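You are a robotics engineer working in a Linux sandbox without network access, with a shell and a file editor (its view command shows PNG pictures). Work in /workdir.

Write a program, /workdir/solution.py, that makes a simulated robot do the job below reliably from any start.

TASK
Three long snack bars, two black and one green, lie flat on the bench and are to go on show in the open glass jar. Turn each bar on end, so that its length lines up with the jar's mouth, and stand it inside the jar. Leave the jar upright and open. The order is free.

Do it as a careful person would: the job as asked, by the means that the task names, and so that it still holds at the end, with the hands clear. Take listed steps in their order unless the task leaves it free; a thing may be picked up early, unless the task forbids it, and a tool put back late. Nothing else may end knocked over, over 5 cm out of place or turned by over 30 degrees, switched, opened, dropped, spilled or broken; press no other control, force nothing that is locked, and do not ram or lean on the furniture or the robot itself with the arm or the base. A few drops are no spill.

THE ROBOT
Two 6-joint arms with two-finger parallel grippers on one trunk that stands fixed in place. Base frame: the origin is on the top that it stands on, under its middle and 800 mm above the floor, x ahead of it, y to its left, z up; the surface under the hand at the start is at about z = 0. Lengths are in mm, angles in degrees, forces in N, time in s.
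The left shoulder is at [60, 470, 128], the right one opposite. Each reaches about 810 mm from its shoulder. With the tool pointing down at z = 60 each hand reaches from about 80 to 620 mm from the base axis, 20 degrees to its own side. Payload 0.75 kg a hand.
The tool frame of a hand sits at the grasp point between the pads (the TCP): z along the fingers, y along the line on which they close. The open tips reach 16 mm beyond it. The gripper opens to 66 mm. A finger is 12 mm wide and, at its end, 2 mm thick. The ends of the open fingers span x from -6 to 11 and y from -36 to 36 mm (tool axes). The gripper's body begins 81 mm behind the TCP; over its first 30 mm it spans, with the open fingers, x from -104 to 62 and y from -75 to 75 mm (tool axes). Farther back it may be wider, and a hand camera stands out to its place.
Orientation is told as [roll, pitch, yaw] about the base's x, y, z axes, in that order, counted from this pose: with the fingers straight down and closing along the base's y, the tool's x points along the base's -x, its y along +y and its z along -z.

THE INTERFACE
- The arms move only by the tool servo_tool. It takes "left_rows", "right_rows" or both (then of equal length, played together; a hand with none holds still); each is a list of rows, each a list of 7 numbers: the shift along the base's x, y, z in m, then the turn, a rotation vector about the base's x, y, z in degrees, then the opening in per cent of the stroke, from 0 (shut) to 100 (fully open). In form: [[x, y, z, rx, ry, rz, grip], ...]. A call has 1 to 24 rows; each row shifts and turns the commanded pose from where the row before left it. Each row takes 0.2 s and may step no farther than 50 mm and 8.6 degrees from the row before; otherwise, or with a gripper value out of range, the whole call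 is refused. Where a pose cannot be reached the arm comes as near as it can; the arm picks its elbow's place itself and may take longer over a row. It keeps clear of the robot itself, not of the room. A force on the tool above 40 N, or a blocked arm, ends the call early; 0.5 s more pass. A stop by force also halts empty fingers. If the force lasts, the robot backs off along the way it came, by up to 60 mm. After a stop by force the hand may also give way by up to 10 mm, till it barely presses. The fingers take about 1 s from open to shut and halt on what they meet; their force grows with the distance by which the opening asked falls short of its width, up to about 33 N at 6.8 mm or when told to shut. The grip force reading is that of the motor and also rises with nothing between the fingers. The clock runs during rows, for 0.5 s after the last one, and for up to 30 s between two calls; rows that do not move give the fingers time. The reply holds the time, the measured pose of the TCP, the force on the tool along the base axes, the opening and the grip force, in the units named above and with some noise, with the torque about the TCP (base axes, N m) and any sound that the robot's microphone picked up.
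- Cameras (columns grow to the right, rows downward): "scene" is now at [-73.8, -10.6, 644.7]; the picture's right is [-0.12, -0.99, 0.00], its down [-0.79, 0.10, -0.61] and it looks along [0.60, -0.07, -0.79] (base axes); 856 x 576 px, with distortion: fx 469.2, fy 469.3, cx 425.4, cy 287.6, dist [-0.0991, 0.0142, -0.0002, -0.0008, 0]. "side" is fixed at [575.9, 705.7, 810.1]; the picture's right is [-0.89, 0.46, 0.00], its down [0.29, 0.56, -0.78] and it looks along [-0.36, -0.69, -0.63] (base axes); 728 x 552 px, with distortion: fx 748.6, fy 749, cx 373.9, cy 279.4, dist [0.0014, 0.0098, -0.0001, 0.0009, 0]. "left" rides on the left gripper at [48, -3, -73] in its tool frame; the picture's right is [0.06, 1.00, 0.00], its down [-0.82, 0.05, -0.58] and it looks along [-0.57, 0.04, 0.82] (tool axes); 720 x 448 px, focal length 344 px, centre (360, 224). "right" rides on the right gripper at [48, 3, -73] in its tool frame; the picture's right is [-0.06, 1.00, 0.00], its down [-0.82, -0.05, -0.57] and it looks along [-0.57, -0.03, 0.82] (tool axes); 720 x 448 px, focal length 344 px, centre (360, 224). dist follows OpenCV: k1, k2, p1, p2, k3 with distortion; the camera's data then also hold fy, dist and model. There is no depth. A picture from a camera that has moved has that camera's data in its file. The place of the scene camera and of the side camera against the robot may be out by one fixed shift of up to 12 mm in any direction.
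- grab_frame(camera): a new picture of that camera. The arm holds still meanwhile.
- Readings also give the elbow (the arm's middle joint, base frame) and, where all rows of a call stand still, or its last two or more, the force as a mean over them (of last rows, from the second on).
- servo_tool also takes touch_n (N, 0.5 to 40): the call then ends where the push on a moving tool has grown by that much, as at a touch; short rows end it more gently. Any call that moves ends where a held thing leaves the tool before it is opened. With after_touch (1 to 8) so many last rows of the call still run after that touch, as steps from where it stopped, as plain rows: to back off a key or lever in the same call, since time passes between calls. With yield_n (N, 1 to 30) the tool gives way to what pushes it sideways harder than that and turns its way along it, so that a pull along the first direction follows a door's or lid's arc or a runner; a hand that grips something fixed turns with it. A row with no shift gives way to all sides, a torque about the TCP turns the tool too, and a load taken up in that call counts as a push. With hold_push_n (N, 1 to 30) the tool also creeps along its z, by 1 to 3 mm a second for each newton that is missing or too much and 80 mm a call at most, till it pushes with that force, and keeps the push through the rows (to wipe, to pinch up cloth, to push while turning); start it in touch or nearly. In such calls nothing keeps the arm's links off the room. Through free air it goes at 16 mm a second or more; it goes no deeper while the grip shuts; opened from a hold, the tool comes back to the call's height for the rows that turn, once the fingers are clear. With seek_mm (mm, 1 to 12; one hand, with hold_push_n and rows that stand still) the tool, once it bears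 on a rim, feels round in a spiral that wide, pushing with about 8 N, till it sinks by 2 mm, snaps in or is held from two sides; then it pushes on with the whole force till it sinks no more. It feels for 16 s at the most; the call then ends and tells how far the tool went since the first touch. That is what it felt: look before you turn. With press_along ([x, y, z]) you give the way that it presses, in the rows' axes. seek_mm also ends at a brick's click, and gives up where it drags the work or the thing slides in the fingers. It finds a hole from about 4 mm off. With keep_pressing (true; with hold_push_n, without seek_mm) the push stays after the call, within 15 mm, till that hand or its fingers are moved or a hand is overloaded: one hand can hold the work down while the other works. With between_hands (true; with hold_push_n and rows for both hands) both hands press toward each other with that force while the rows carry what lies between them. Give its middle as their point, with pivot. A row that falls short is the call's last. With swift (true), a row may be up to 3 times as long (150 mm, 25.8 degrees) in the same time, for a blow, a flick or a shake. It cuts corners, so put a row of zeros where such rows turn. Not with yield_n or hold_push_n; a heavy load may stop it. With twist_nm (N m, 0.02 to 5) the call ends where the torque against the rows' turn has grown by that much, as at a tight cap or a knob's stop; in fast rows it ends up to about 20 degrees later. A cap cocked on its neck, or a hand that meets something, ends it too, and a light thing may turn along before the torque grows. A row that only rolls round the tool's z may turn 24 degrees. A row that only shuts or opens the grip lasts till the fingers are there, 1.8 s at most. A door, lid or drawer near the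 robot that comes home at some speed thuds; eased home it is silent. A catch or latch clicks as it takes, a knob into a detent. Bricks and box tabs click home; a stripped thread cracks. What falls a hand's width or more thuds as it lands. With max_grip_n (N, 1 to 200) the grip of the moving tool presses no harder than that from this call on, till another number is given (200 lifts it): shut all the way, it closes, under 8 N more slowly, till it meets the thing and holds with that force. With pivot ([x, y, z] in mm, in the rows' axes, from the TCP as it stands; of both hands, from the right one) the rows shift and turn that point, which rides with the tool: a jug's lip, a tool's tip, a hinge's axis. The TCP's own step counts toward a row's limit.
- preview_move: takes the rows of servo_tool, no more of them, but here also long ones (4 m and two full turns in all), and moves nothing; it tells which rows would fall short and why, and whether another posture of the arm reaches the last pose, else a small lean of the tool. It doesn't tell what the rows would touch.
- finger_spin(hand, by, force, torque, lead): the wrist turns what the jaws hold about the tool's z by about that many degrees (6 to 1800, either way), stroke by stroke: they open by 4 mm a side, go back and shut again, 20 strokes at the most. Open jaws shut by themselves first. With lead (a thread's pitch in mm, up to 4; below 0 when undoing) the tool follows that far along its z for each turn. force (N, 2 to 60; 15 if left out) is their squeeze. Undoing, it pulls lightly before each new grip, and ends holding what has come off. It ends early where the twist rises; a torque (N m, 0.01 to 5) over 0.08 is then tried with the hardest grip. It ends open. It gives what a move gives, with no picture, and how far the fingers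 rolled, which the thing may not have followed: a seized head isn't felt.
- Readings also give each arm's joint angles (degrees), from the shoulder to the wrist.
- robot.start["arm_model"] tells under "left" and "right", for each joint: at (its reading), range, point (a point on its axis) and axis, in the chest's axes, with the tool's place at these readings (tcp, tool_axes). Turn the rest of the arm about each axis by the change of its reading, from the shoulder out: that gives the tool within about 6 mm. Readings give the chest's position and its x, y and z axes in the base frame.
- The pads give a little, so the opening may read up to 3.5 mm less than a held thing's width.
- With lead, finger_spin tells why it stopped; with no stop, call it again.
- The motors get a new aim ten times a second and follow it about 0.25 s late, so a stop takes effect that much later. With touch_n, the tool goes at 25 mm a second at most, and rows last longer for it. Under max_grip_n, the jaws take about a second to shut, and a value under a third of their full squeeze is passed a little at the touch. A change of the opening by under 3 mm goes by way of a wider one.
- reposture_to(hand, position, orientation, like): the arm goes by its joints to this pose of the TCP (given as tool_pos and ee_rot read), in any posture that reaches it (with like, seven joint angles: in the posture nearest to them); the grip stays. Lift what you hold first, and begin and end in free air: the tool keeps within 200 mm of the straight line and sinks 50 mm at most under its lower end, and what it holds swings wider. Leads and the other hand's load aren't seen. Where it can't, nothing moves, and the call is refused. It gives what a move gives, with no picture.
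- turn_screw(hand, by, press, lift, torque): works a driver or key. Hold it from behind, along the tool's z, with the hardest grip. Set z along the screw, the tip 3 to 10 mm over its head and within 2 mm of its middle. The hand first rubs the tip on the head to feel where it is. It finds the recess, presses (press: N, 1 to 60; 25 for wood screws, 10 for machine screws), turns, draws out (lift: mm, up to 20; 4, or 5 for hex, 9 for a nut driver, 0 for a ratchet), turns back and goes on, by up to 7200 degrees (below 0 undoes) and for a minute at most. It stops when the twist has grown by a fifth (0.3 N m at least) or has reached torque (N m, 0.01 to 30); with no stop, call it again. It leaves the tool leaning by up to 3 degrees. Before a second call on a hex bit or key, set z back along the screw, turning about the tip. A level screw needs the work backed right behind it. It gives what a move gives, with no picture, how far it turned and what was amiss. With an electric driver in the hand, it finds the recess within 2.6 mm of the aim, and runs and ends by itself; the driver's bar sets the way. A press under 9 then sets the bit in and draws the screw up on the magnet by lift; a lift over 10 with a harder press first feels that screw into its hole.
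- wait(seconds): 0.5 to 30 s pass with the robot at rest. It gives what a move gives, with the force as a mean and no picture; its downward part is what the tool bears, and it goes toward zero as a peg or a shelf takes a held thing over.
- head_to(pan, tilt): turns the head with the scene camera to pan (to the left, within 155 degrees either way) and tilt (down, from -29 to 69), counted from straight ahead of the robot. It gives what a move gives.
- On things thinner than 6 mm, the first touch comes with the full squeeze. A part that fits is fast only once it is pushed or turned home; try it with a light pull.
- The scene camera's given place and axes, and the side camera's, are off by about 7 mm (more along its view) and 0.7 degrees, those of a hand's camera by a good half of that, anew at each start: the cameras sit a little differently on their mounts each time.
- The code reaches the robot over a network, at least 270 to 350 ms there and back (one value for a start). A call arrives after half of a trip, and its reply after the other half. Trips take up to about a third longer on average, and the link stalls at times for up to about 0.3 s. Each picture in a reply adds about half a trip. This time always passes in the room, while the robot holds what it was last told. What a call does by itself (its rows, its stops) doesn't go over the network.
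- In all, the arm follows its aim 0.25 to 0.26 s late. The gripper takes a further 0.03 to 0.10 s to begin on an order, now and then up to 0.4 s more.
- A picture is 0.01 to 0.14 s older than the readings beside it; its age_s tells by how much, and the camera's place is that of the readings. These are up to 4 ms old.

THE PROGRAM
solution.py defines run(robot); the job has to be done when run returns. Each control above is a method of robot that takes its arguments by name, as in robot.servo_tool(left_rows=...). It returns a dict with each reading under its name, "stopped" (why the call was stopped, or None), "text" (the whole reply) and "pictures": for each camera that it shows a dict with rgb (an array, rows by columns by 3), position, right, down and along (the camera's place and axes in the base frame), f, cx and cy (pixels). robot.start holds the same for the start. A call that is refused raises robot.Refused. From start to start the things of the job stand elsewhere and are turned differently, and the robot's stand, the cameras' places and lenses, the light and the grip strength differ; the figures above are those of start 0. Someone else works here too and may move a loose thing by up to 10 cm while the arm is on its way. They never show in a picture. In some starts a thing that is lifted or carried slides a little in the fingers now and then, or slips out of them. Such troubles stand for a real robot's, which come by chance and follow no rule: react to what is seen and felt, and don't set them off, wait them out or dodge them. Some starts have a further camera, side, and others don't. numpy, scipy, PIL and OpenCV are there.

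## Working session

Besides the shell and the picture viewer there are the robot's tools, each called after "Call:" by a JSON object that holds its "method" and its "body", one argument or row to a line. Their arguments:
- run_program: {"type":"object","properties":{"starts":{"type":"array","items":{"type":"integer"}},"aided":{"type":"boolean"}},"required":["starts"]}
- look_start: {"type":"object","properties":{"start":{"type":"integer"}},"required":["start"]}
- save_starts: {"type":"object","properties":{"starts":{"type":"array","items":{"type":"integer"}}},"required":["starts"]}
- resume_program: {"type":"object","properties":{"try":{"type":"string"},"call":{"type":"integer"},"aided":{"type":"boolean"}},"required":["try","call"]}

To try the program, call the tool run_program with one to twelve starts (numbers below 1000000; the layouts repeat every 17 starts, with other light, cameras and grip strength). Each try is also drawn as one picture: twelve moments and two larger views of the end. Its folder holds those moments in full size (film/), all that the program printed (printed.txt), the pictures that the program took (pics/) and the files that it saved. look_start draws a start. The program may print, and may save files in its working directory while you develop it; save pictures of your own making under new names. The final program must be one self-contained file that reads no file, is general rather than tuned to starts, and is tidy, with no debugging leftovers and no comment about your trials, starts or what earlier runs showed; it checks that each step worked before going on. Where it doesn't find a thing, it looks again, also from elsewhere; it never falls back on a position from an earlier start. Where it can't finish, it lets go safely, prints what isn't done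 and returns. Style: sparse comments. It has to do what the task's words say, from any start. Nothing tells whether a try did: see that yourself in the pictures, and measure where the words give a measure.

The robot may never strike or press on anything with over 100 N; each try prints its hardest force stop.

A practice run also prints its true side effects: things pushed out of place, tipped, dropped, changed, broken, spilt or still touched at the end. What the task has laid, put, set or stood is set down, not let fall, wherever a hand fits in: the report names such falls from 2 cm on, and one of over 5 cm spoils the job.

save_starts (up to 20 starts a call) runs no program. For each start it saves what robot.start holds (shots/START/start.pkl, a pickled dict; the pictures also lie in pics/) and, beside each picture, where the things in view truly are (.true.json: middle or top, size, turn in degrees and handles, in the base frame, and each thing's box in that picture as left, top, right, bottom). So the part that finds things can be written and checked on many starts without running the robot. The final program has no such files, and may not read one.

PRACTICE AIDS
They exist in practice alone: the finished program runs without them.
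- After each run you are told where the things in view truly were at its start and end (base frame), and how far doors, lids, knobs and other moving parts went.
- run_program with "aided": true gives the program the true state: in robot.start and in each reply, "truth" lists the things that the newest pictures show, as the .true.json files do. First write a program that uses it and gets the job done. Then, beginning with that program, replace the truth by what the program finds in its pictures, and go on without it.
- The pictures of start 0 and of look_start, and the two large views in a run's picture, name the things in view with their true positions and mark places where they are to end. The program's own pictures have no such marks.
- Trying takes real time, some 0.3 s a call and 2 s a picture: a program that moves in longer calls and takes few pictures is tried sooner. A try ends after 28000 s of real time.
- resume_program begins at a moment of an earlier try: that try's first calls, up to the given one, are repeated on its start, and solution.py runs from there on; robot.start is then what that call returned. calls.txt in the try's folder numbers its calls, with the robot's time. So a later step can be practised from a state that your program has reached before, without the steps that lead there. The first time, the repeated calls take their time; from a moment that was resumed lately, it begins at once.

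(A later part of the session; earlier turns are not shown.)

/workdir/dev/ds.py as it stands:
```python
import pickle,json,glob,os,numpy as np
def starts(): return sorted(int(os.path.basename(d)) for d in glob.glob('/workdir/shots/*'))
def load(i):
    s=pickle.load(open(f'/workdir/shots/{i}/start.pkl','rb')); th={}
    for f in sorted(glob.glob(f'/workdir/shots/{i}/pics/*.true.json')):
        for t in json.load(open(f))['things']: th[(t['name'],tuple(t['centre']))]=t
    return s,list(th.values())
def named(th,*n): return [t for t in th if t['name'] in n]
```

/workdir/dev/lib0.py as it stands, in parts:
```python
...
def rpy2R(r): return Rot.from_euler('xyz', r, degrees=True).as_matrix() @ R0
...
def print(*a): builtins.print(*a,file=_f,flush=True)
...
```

View /workdir/pics/z1.png

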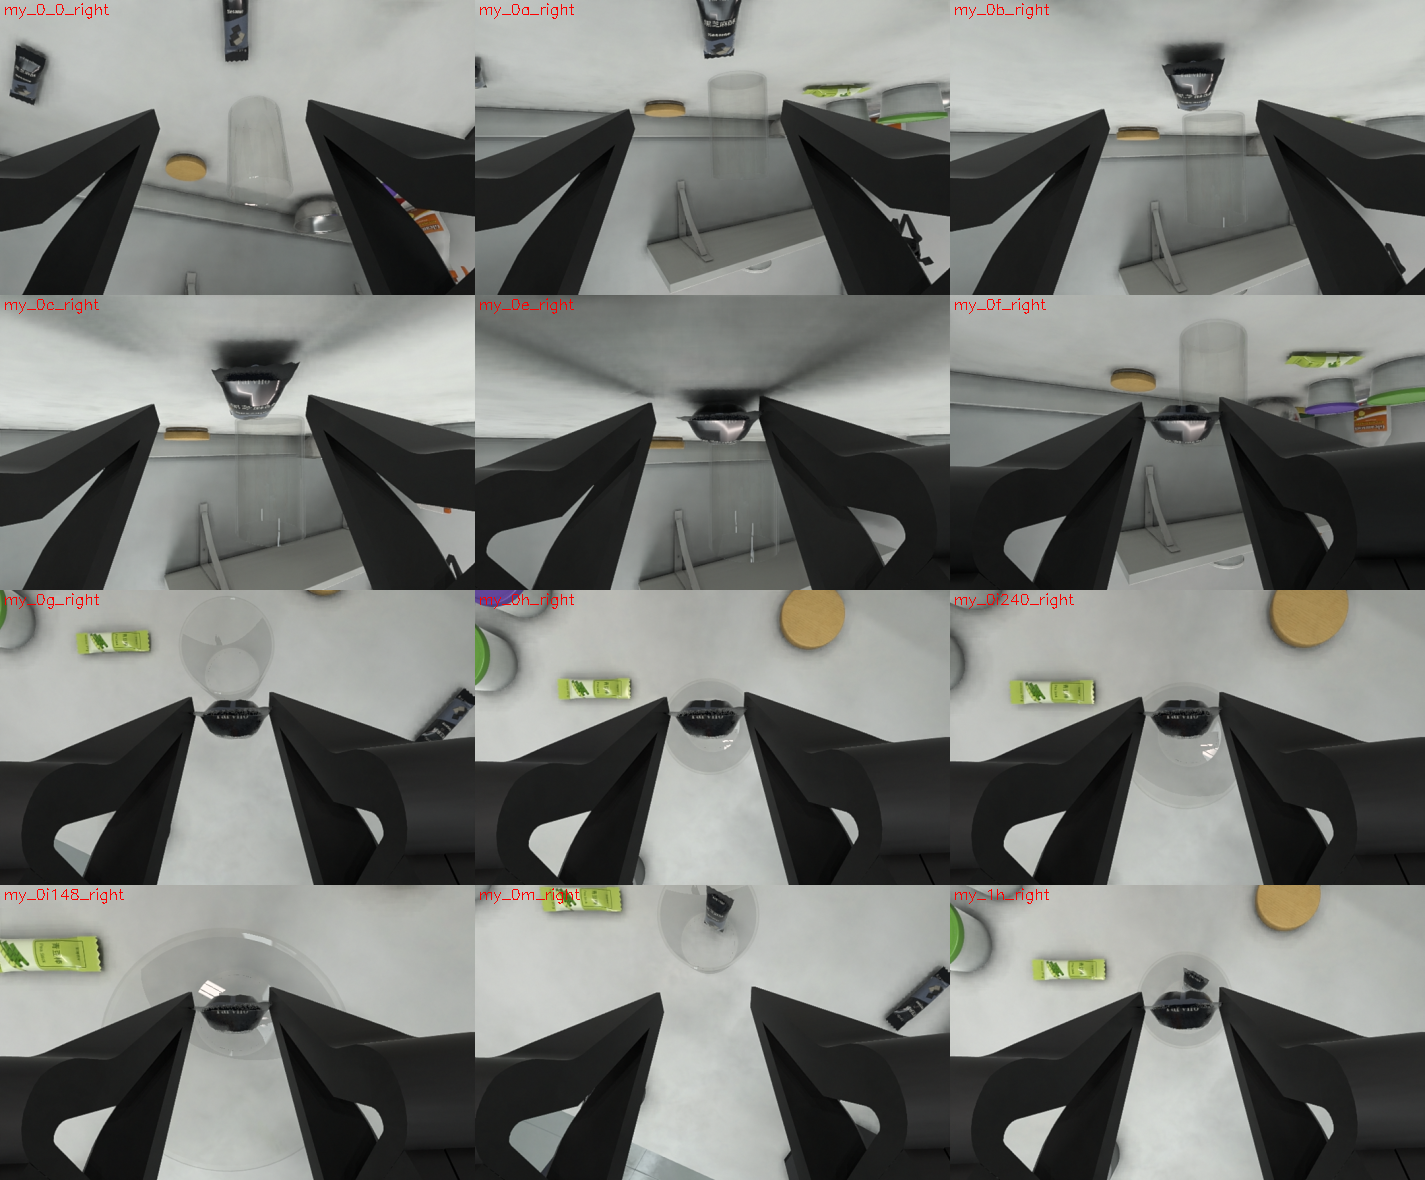

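View /workdir/pics/z2.png

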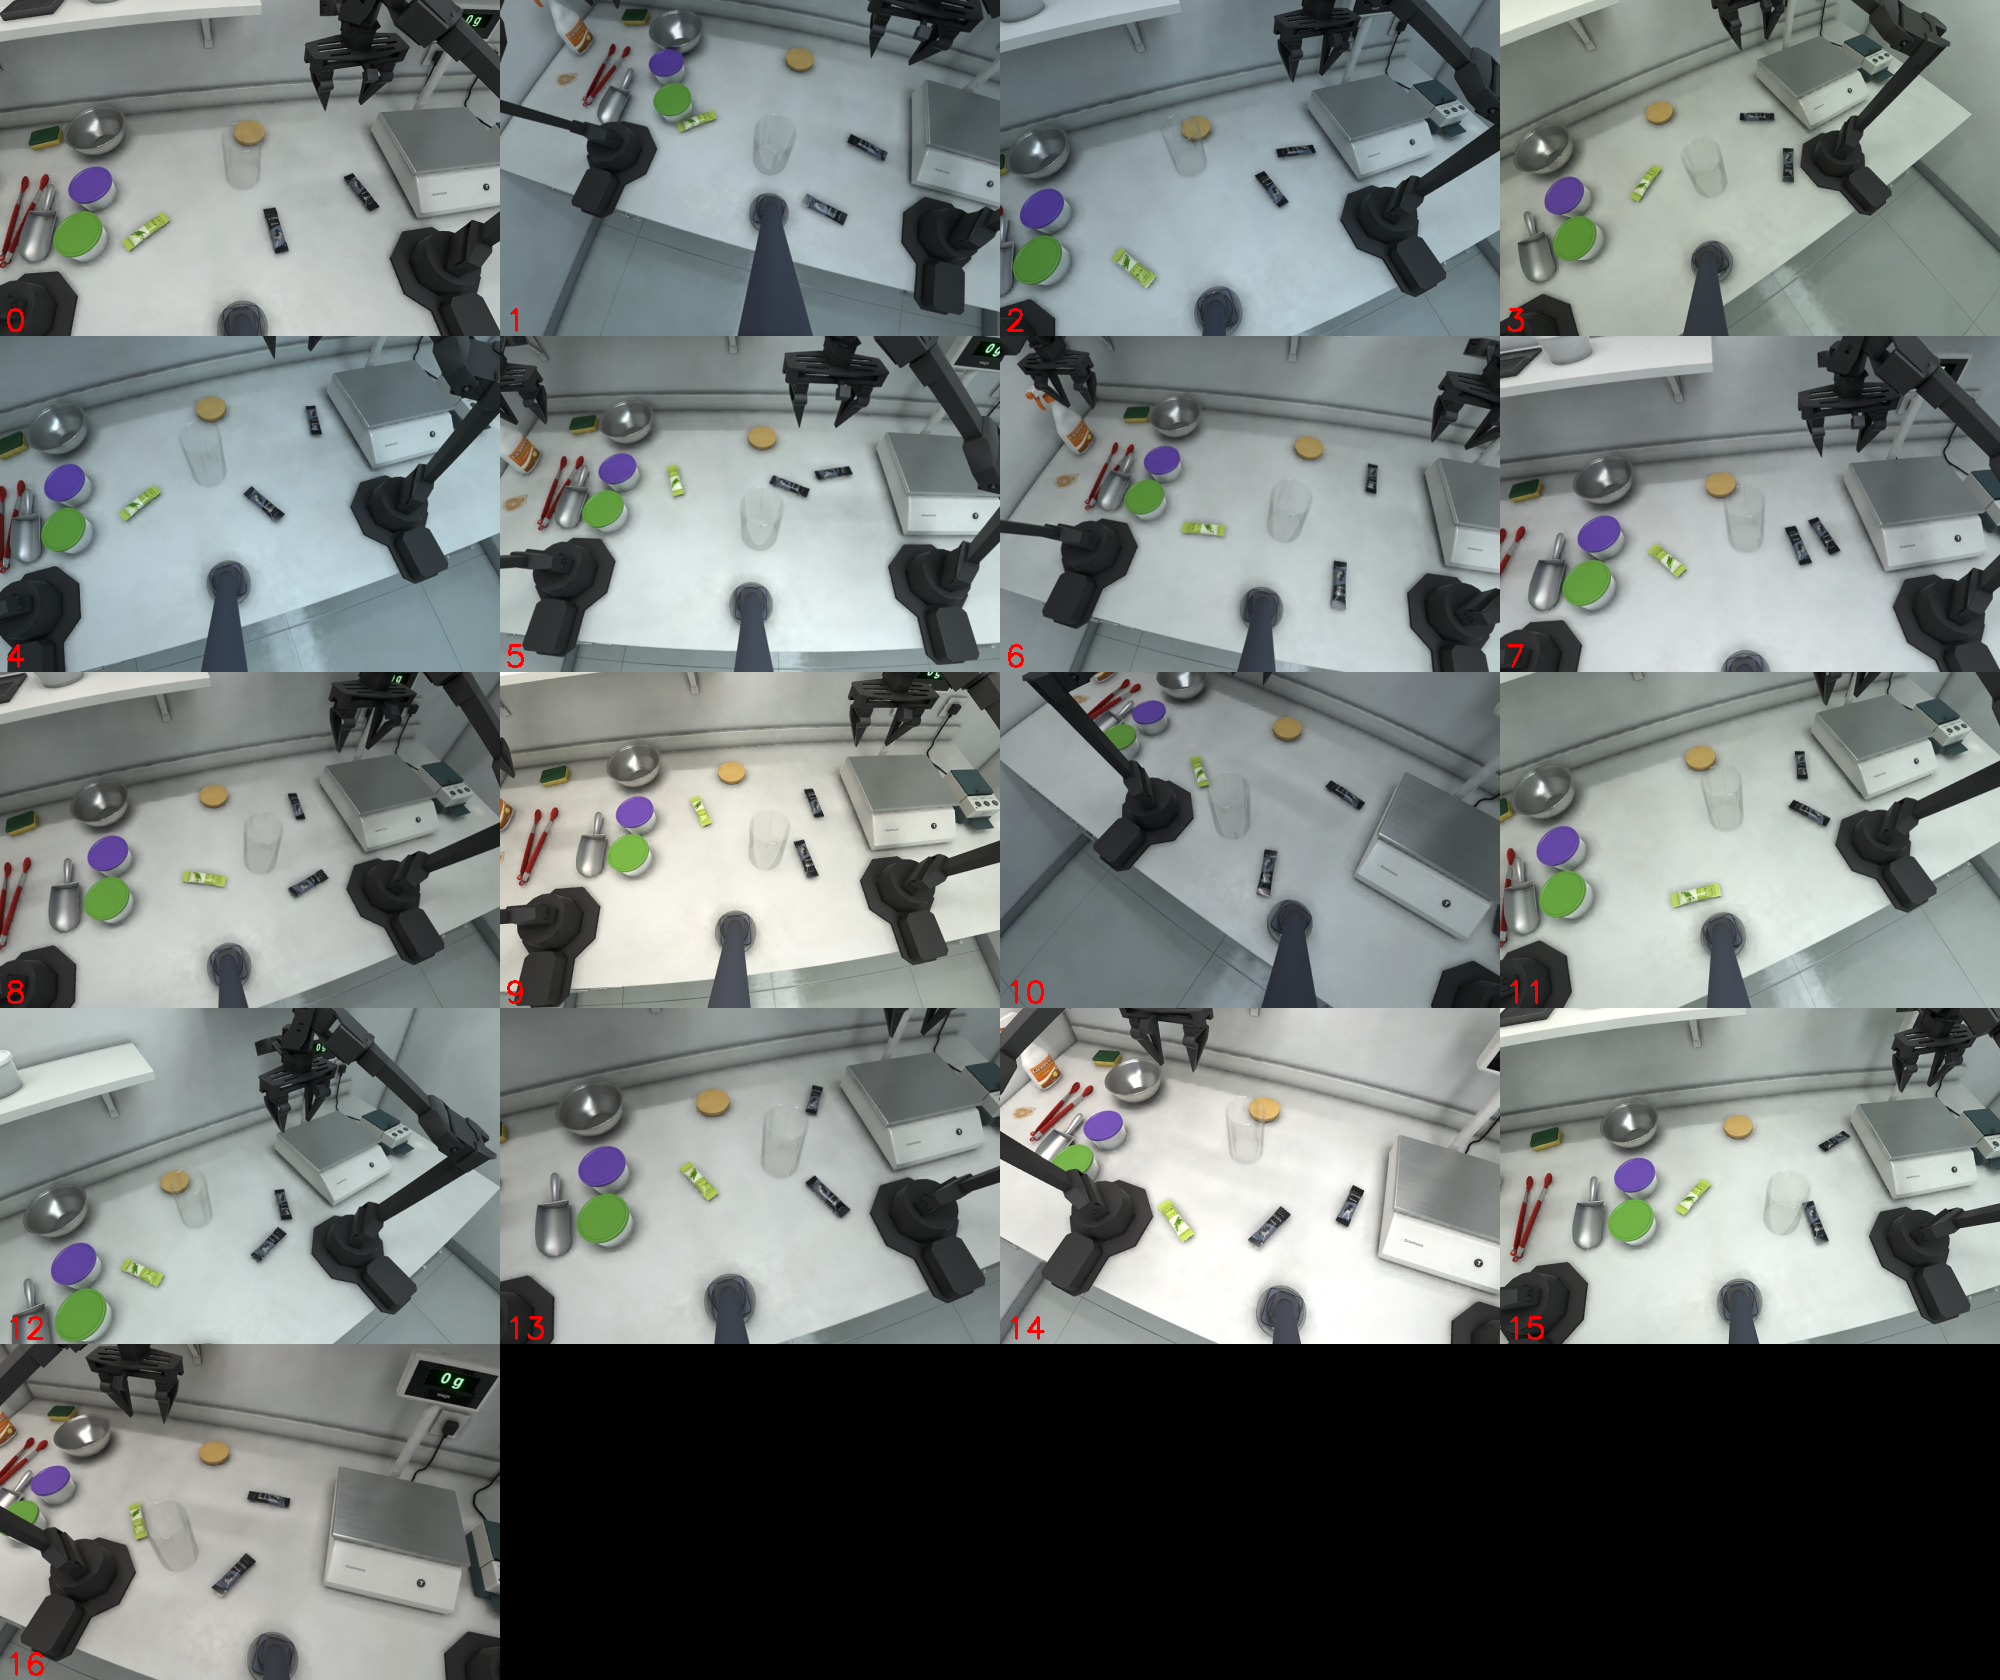

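```bash
cd /workdir; cat > dev/t.py <<'E'
import cv2,numpy as np
d='/workdir/runs/009_start4/'
def crop(n,x0,y0,x1,y1,s,g=1):
    im=cv2.imread(d+f'my_{n}_right.png')[y0:y1,x0:x1]
    im=(255*(im/255.)**g).astype('u1')
    return cv2.resize(im,None,fx=s,fy=s,interpolation=cv2.INTER_CUBIC)
a=np.hstack([crop(n,220,40,500,240,2,.6) for n in('0b','0c','0d')])
b=np.hstack([crop(n,220,40,500,240,2,.6) for n in('1b','1d','1f')])
def enh(n,x0,y0,x1,y1,s):
    im=cv2.imread(d+f'my_{n}_right.png')[y0:y1,x0:x1].astype('f4').mean(2); m=np.median(im[im>120])
    im=np.clip((im/m-1)*1000+128,0,255).astype('u1')
    return cv2.cvtColor(cv2.resize(im,None,fx=s,fy=s,interpolation=cv2.INTER_CUBIC),8)
c=np.hstack([enh('0g',220,0,500,200,2),enh('0h',220,110,500,310,2),enh('0i240',220,135,500,335,2)])
cv2.imwrite('/workdir/pics/z.png',np.vstack([a,b,c]))
E
python dev/t.py; cat runs/009_start4/pics/010_right.json 2>/dev/null | head -50; ls runs/009_start4/pics | head -8; python - <<'E'
import pickle
s=pickle.load(open('/workdir/shots/0/start.pkl','rb'))
for k,p in s['pictures'].items(): print(k,{a:b for a,b in p.items() if a!='rgb'})
print([k for k in s])
E
```

```text
000_left.json
000_left.png
000_right.json
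000_right.png
000_scene.json
000_scene.png
000_side.json
000_side.png
scene {'position': array([-73.8, -10.6, 644.7]), 'right': array([-0.1216, -0.9926,  0.    ]), 'down': array([-0.7883,  0.0966, -0.6076]), 'along': array([ 0.6031, -0.0739, -0.7942]), 'f': 469.2, 'cx': 425.4, 'cy': 287.6, 'fy': 469.3, 'dist': array([-0.0991,  0.0142, -0.0002, -0.0008,  0.    ]), 'model': 'radial', 'age_s': 0.021}
right {'position': array([ 235.3, -211.2,  424.5]), 'right': array([ 0.0602,  0.9982, -0.0051]), 'down': array([ 0.8218, -0.0467,  0.5679]), 'along': array([ 0.5666, -0.0385, -0.8231]), 'f': 344.1, 'cx': 360.0, 'cy': 224.0, 'age_s': 0.03}
left {'position': array([253.2, 467.3, 421.5]), 'right': array([-0.0597,  0.9982,  0.0044]), 'down': array([0.8203, 0.0465, 0.57  ]), 'along': array([ 0.5688,  0.0377, -0.8216]), 'f': 344.1, 'cx': 360.0, 'cy': 224.0, 'age_s': 0.046}
side {'position': array([575.9, 705.7, 810.1]), 'right': array([-0.8853,  0.4649,  0.    ]), 'down': array([ 0.2921,  0.5563, -0.7779]), 'along': array([-0.3617, -0.6887, -0.6284]), 'f': 748.6, 'cx': 373.9, 'cy': 279.4, 'fy': 749.0, 'dist': array([ 0.0014,  0.0098, -0.0001,  0.0009,  0.    ]), 'model': 'radial', 'age_s': 0.113}
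['stopped', 'text', 'time_s', 'left_tool_pos', 'left_ee_rot', 'left_force', 'left_moment', 'left_gripper_width', 'left_grasp_force', 'left_joint angles', 'left_elbow', 'right_tool_pos', 'right_ee_rot', 'right_force', 'right_moment', 'right_gripper_width', 'right_grasp_force', 'right_joint angles', 'right_elbow', 'chest position', 'chest axes', 'head pan, tilt', 'pictures', 'arm_model']
```

View /workdir/pics/z.png

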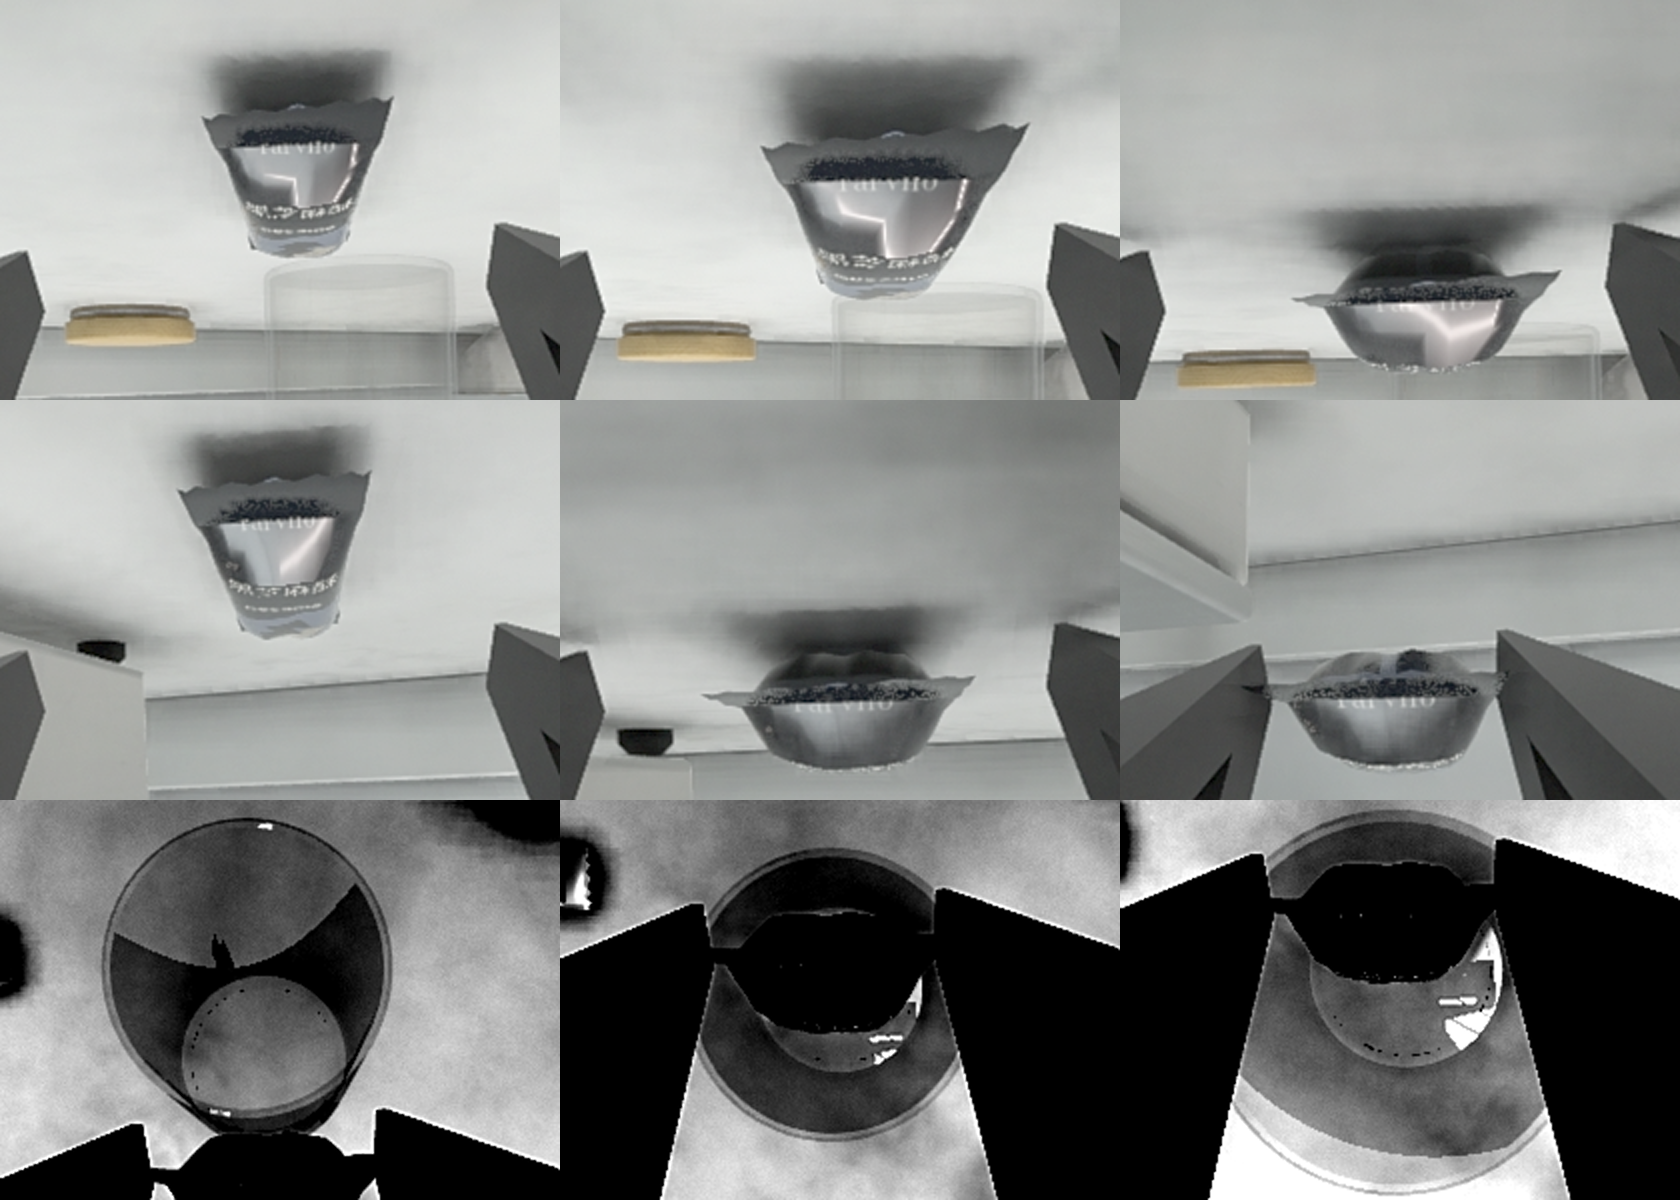

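```bash
cd /workdir/dev; cat > t.py <<'E'
from ds import *
import cv2
S=set(); ims={'left':[],'right':[]}
for i in starts():
    s,th=load(i)
    for k,p in s['pictures'].items():
        S.add((k,p['rgb'].shape,p.get('model'),None if 'dist' not in p else tuple(np.round(p['dist'][:2],1))))
    for k in ims: ims[k].append(s['pictures'][k]['rgb'])
print(S)
print([(t['name'],t['size']) for t in th])
o=[]
for k in ims:
    a=np.array(ims[k]).mean(3); m=(a<70).mean(0); o.append(np.hstack([np.median(a,0),m*255]))
cv2.imwrite('/workdir/pics/z.png',np.vstack(o))
from lib0 import rpy2R
for i in starts()[:4]:
    s,th=load(i)
    for k in ims:
        R=rpy2R(s[k+'_ee_rot']); p=s['pictures'][k]
        print(k,(R.T@(p['position']-np.array(s[k+'_tool_pos']))).round(1),(R.T@p['along']).round(3),(R.T@p['right']).round(3),p['f'],s[k+'_gripper_width'])
E
python t.py
```

```text
{('left', (448, 720, 3), None, None), ('side', (552, 728, 3), 'radial', (np.float64(0.0), np.float64(0.0))), ('right', (448, 720, 3), None, None), ('scene', (576, 856, 3), 'radial', (np.float64(-0.1), np.float64(0.0)))}Traceback (most recent call last):
  File "/workdir/dev/t.py", line 10, in <module>
    print([(t['name'],t['size']) for t in th])
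                      ~^^^^^^^^
KeyError: 'size'
```

```bash
cd /workdir/dev; sed -i "s/t\['size'\]) for t in th/t.get('size')) for t in th/" t.py; python t.py; rm -f out.txt
```

```text
{('left', (448, 720, 3), None, None), ('right', (448, 720, 3), None, None), ('side', (552, 728, 3), 'radial', (np.float64(0.0), np.float64(0.0))), ('scene', (576, 856, 3), 'radial', (np.float64(-0.1), np.float64(0.0)))}
[('sesame bar', [34.0, 125.0, 20.0]), ('glass storage jar', [100.0, 100.0, 164.0]), ('pea stick pack', [34.0, 125.0, 20.0]), ('sesame bar', [34.0, 125.0, 20.0]), ('power key of the label printer', None), ('green sweets key of the label printer', None), ('lid of the label printer', None), ('purple sweets key of the label printer', None), ('label printer', [124.0, 223.0, 88.0]), ('shop scale tare button', None), ('shop scale', [320.0, 360.0, 420.0]), ('lid', [100.0, 100.0, 25.0]), ('purple tub lid', [116.0, 116.0, 10.0]), ('label printer cord', None), ('green tub lid', [116.0, 116.0, 10.0])]
left [ 48.1  -2.6 -73.6] [-0.575  0.036  0.818] [ 0.06   0.998 -0.002] 344.1 66.0
right [ 46.7   2.9 -73.1] [-0.574 -0.033  0.818] [-0.06   0.998 -0.002] 344.1 65.8
left [ 48.1  -3.4 -73.9] [-0.575  0.035  0.817] [ 0.058  0.998 -0.001] 344.1 66.1
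right [ 48.2   3.3 -73.1] [-0.574 -0.034  0.818] [-0.062  0.998 -0.002] 344.1 65.8
left [ 47.7  -2.6 -73.5] [-0.573  0.035  0.818] [ 0.06   0.998 -0.   ] 344.1 66.1
right [ 47.3   2.7 -73.3] [-0.574 -0.035  0.818] [-0.06   0.998  0.   ] 344.1 65.8
left [ 48.1  -3.3 -73.7] [-0.574  0.034  0.818] [0.061 0.998 0.001] 344.1 66.0
right [ 47.8   3.4 -73. ] [-0.574 -0.035  0.818] [-0.06   0.998  0.   ] 344.1 65.8[ WARN:0@3.776] global loadsave.cpp:1063 imwrite_ Unsupported depth image for selected encoder is fallbacked to CV_8U.
```

View /workdir/pics/z.png

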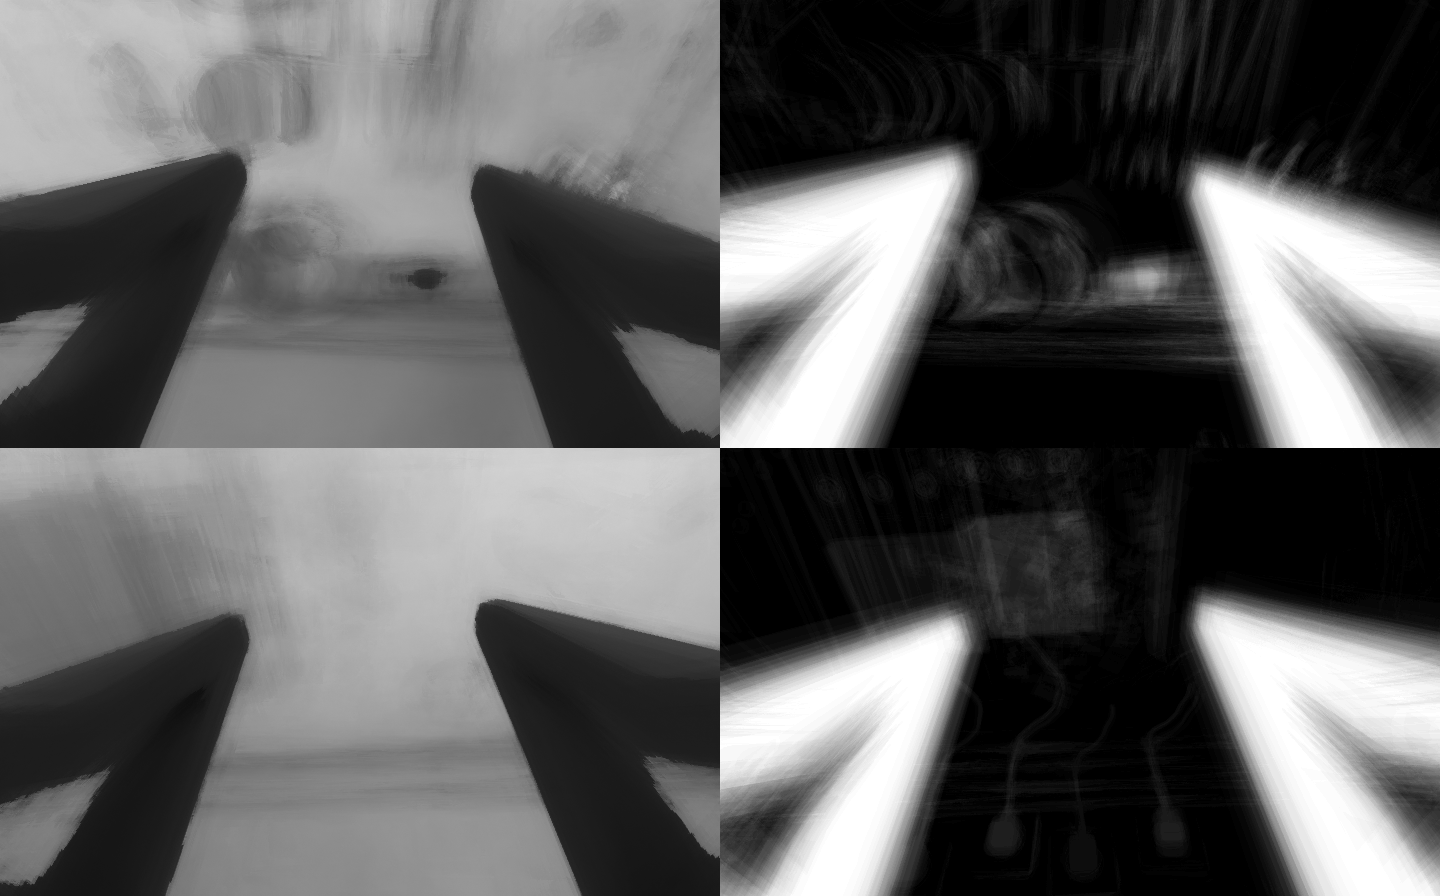

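```bash
cd /workdir/dev; cat > t.py <<'E'
from ds import *
import cv2
from scipy import ndimage
def cam(side):
    s=1 if side=='right' else -1
    al=np.array([-.574,-.0345*s,.818]); al/=np.linalg.norm(al); r=np.array([-.0602*s,.998,0]); r-=al*(r@al); r/=np.linalg.norm(r)
    return np.array([48,3*s,-73.4]),np.array([r,np.cross(al,r),al])
out=[]
for side in('right','left'):
    P=[]
    for i in starts():
        s,th=load(i); g=s['pictures'][side]['rgb'].mean(2); m=(g<85).astype('u1')
        n,l=cv2.connectedComponents(m); pts=[]
        for seed,sg in(((420,90),1),((420,640),-1)):
            c=max(cv2.findContours((l==l[seed]).astype('u1'),0,1)[0],key=len)[:,0].astype(float)
            c=c[(c[:,1]<300)&(np.abs(c[:,0]-360)<260)]
            if len(c)<10: pts+=[[0,0]]*4; continue
            a=c[np.argmax(c@[sg*.35,-1])]; b=c[np.argmax(c@[sg,0.])]
            col=c[np.abs(c[:,0]-(a[0]-sg*70))<1]; row=c[np.abs(c[:,1]-(b[1]+70))<1]
            if not len(col) or not len(row): pts+=[[0,0]]*4; continue
            pts+=[col[np.argmin(col[:,1])],a,b,row[np.argmax(row[:,0]*sg)]]
        P.append(pts)
    P=np.array(P,float); med=np.median(P,0); ok=(np.abs(P-med).max((1,2))<35)&(np.abs((P[:,2]-P[:,1])-(med[2]-med[1])).max(1)<6)&(np.abs((P[:,6]-P[:,5])-(med[6]-med[5])).max(1)<6)
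    mu=P[ok].mean(0); print(side,ok.sum(),mu.round(1).tolist(),P[ok].std(0).round(1)[[1,2,5,6]].tolist(), (P[ok,6,0]-P[ok,2,0]).std())
    pos,ax=cam(side)
    for k,uv in enumerate(mu):
        d=np.r_[(uv+.5-[360,224])/344.1,1]@ax; y=-33 if k<4 else 33
        print(k,(pos+d*(y-pos[1])/d[1]).round(1),(pos+d*(16-pos[2])/d[2]).round(1))
im=cv2.imread('/workdir/runs/009_start4/my_0_0_right.png'); a=cv2.resize(im[130:260,180:530],None,fx=4,fy=4,interpolation=cv2.INTER_CUBIC); a=(255*(a/255.)**.5).astype('u1')
im=cv2.imread('/workdir/runs/009_start4/my_0i148_right.png'); b=cv2.resize(im[40:170,0:175],None,fx=4,fy=4,interpolation=cv2.INTER_CUBIC)
im=cv2.imread('/workdir/runs/009_start4/my_0i240_right.png'); c=cv2.resize(im[90:220,75:250],None,fx=4,fy=4,interpolation=cv2.INTER_CUBIC)
cv2.imwrite('/workdir/pics/z.png',np.vstack([a,np.hstack([b,c])]))
E
python t.py
```

```text
right 1 [[156.0, 172.0], [226.0, 153.0], [236.0, 185.0], [210.0, 255.0], [545.0, 154.0], [475.0, 140.0], [470.0, 167.0], [495.0, 237.0]] [[0.0, 0.0], [0.0, 0.0], [0.0, 0.0], [0.0, 0.0]] 0.0
0 [ 23.7 -33.  -20.7] [  6.8 -58.   16. ]
1 [ 14.5 -33.    8.4] [ 11.4 -36.3  16. ]
2 [  5.1 -33.    8.6] [  1.3 -36.2  16. ]
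3 [  0.6 -33.  -15.1] [-24.7 -52.2  16. ]
4 [ 22.2  33.  -18.8] [ 5.7 52.1 16. ]
5 [10.  33.  18.5] [11.  32.2 16. ]
6 [ 1.2 33.  19.7] [ 3.  31.8 16. ]
7 [-5.  33.  -6.5] [-22.8  43.1  16. ]
left 0 [[nan, nan], [nan, nan], [nan, nan], [nan, nan], [nan, nan], [nan, nan], [nan, nan], [nan, nan]] [[nan, nan], [nan, nan], [nan, nan], [nan, nan]] nan
0 [nan nan nan] [nan nan nan]
1 [nan nan nan] [nan nan nan]
2 [nan nan nan] [nan nan nan]
3 [nan nan nan] [nan nan nan]
4 [nan nan nan] [nan nan nan]
5 [nan nan nan] [nan nan nan]
6 [nan nan nan] [nan nan nan]
7 [nan nan nan] [nan nan nan]/workdir/dev/t.py:24: RuntimeWarning: Mean of empty slice.
  mu=P[ok].mean(0); print(side,ok.sum(),mu.round(1).tolist(),P[ok].std(0).round(1)[[1,2,5,6]].tolist(), (P[ok,6,0]-P[ok,2,0]).std())
numpy/_core/_methods.py:136: RuntimeWarning: invalid value encountered in divide
  ret = um.true_divide(
numpy/_core/_methods.py:222: RuntimeWarning: Degrees of freedom <= 0 for slice
  ret = _var(a, axis=axis, dtype=dtype, out=out, ddof=ddof,
numpy/_core/_methods.py:180: RuntimeWarning: invalid value encountered in divide
  arrmean = um.true_divide(arrmean, div, out=arrmean,
numpy/_core/_methods.py:211: RuntimeWarning: invalid value encountered in divide
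  ret = um.true_divide(
numpy/_core/_methods.py:214: RuntimeWarning: invalid value encountered in scalar divide
  ret = ret.dtype.type(ret / rcount)
```

View /workdir/pics/z.png

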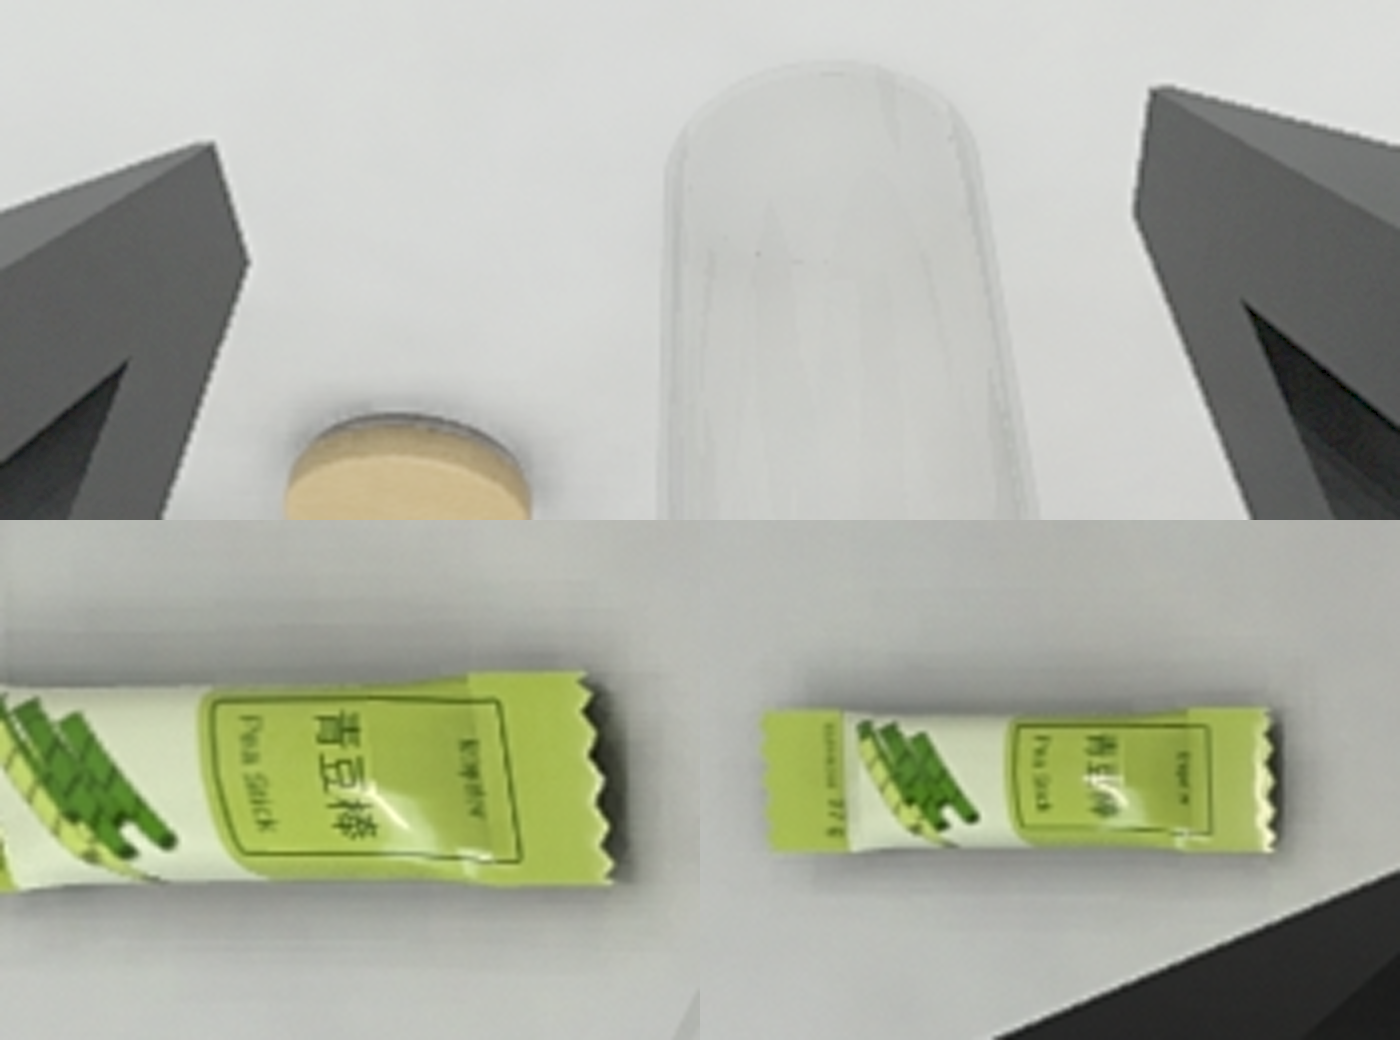

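```bash
cd /workdir/dev; cat > t.py <<'E'
import numpy as np
from scipy.optimize import least_squares
def cam(side):
    s=1 if side=='right' else -1
    al=np.array([-.574,-.0345*s,.818]); al/=np.linalg.norm(al); r=np.array([-.0602*s,.998,0]); r-=al*(r@al); r/=np.linalg.norm(r)
    return np.array([48,3*s,-73.4]),np.array([r,np.cross(al,r),al])
pos,ax=cam('right')
L=np.array([[180,183.25],[231.25,165.5],[233.5,165.75],[242.5,195.75],[220,260]]); R=np.array([[530,166.75],[472,151.5],[467.5,152],[463.25,183.25],[493,260]])
ray=lambda uv: np.r_[(uv-[360,224])/344.1,1]@ax
def hit(p,uv,y): d=ray(uv); return p+d*(y-p[1])/d[1]
for k in(2,3):
    l,r=ray(L[k]),ray(R[k])
    f=lambda v:np.r_[l*v[0]-r*v[1]+[0,66,0]]
    v=least_squares(f,[100,100]); print(v.x,v.fun,(l*v.x[0]+r*v.x[1])/2+pos)
for dy in(0,):
    p=pos+[0,-1.0,0]
    for k in range(5): print(hit(p,L[k],-33).round(1),hit(p,R[k],33).round(1))
E
python t.py
```

```text
[97.92456935 95.61328466] [-0.16582269  0.00050122 -0.07472206] [ 7.57004148 -2.49688561 16.28501111]
[103.7481674  101.44605965] [-0.21532002  0.00092305 -0.1206547 ] [-2.36401787 -2.52340635 16.43722409]
[ 19.7 -33.  -17.1] [ 16.9  33.  -12.7]
[ 11.9 -33.    6.8] [ 4.5 33.  23.4]
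[ 11.2 -33.    8.1] [ 2.5 33.  27.7]
[  2.1 -33.    8.2] [-8.7 33.  28. ]
[ -1.9 -33.  -13.9] [-13.1  33.   -5.5]
```

```bash
cd /workdir/dev; cat >> t.py <<'E'
print()
p=pos+[-2.6,2.51,-.36]
for k in range(5): print(hit(p,L[k],-33).round(1),hit(p,R[k],33).round(1))
# lines as plane intersections
for k0,k1 in((0,1),(4,3)):
    nl=np.cross(ray(L[k0]),ray(L[k1])); nr=np.cross(ray(R[k0]),ray(R[k1]))
    for z in(16,0,-15):
        A=np.array([[nl[0],-nl[1]],[nr[0],nr[1]]]); b=np.array([nl@p-nl[2]*z,nr@p-nr[2]*z]); print(k0,z,np.linalg.solve(A,b).round(1))
E
python t.py | tail -12
```

```text
[ 14.2 -33.  -11.8] [ 17.8  33.  -20. ]
[  5.6 -33.   14.5] [ 6.9 33.  12.1]
[  4.9 -33.   15.9] [ 5.1 33.  15.9]
[ -5.1 -33.   16. ] [-4.9 33.  16.2]
[ -9.5 -33.   -8.3] [ -8.8  33.  -13.6]
0 16 [ 2.8 41.1]
0 0 [ 6.6 46.3]
0 -15 [10.1 51.2]
4 16 [-5.5 33.3]
4 0 [-11.   34.8]
4 -15 [-16.1  36.2]
```

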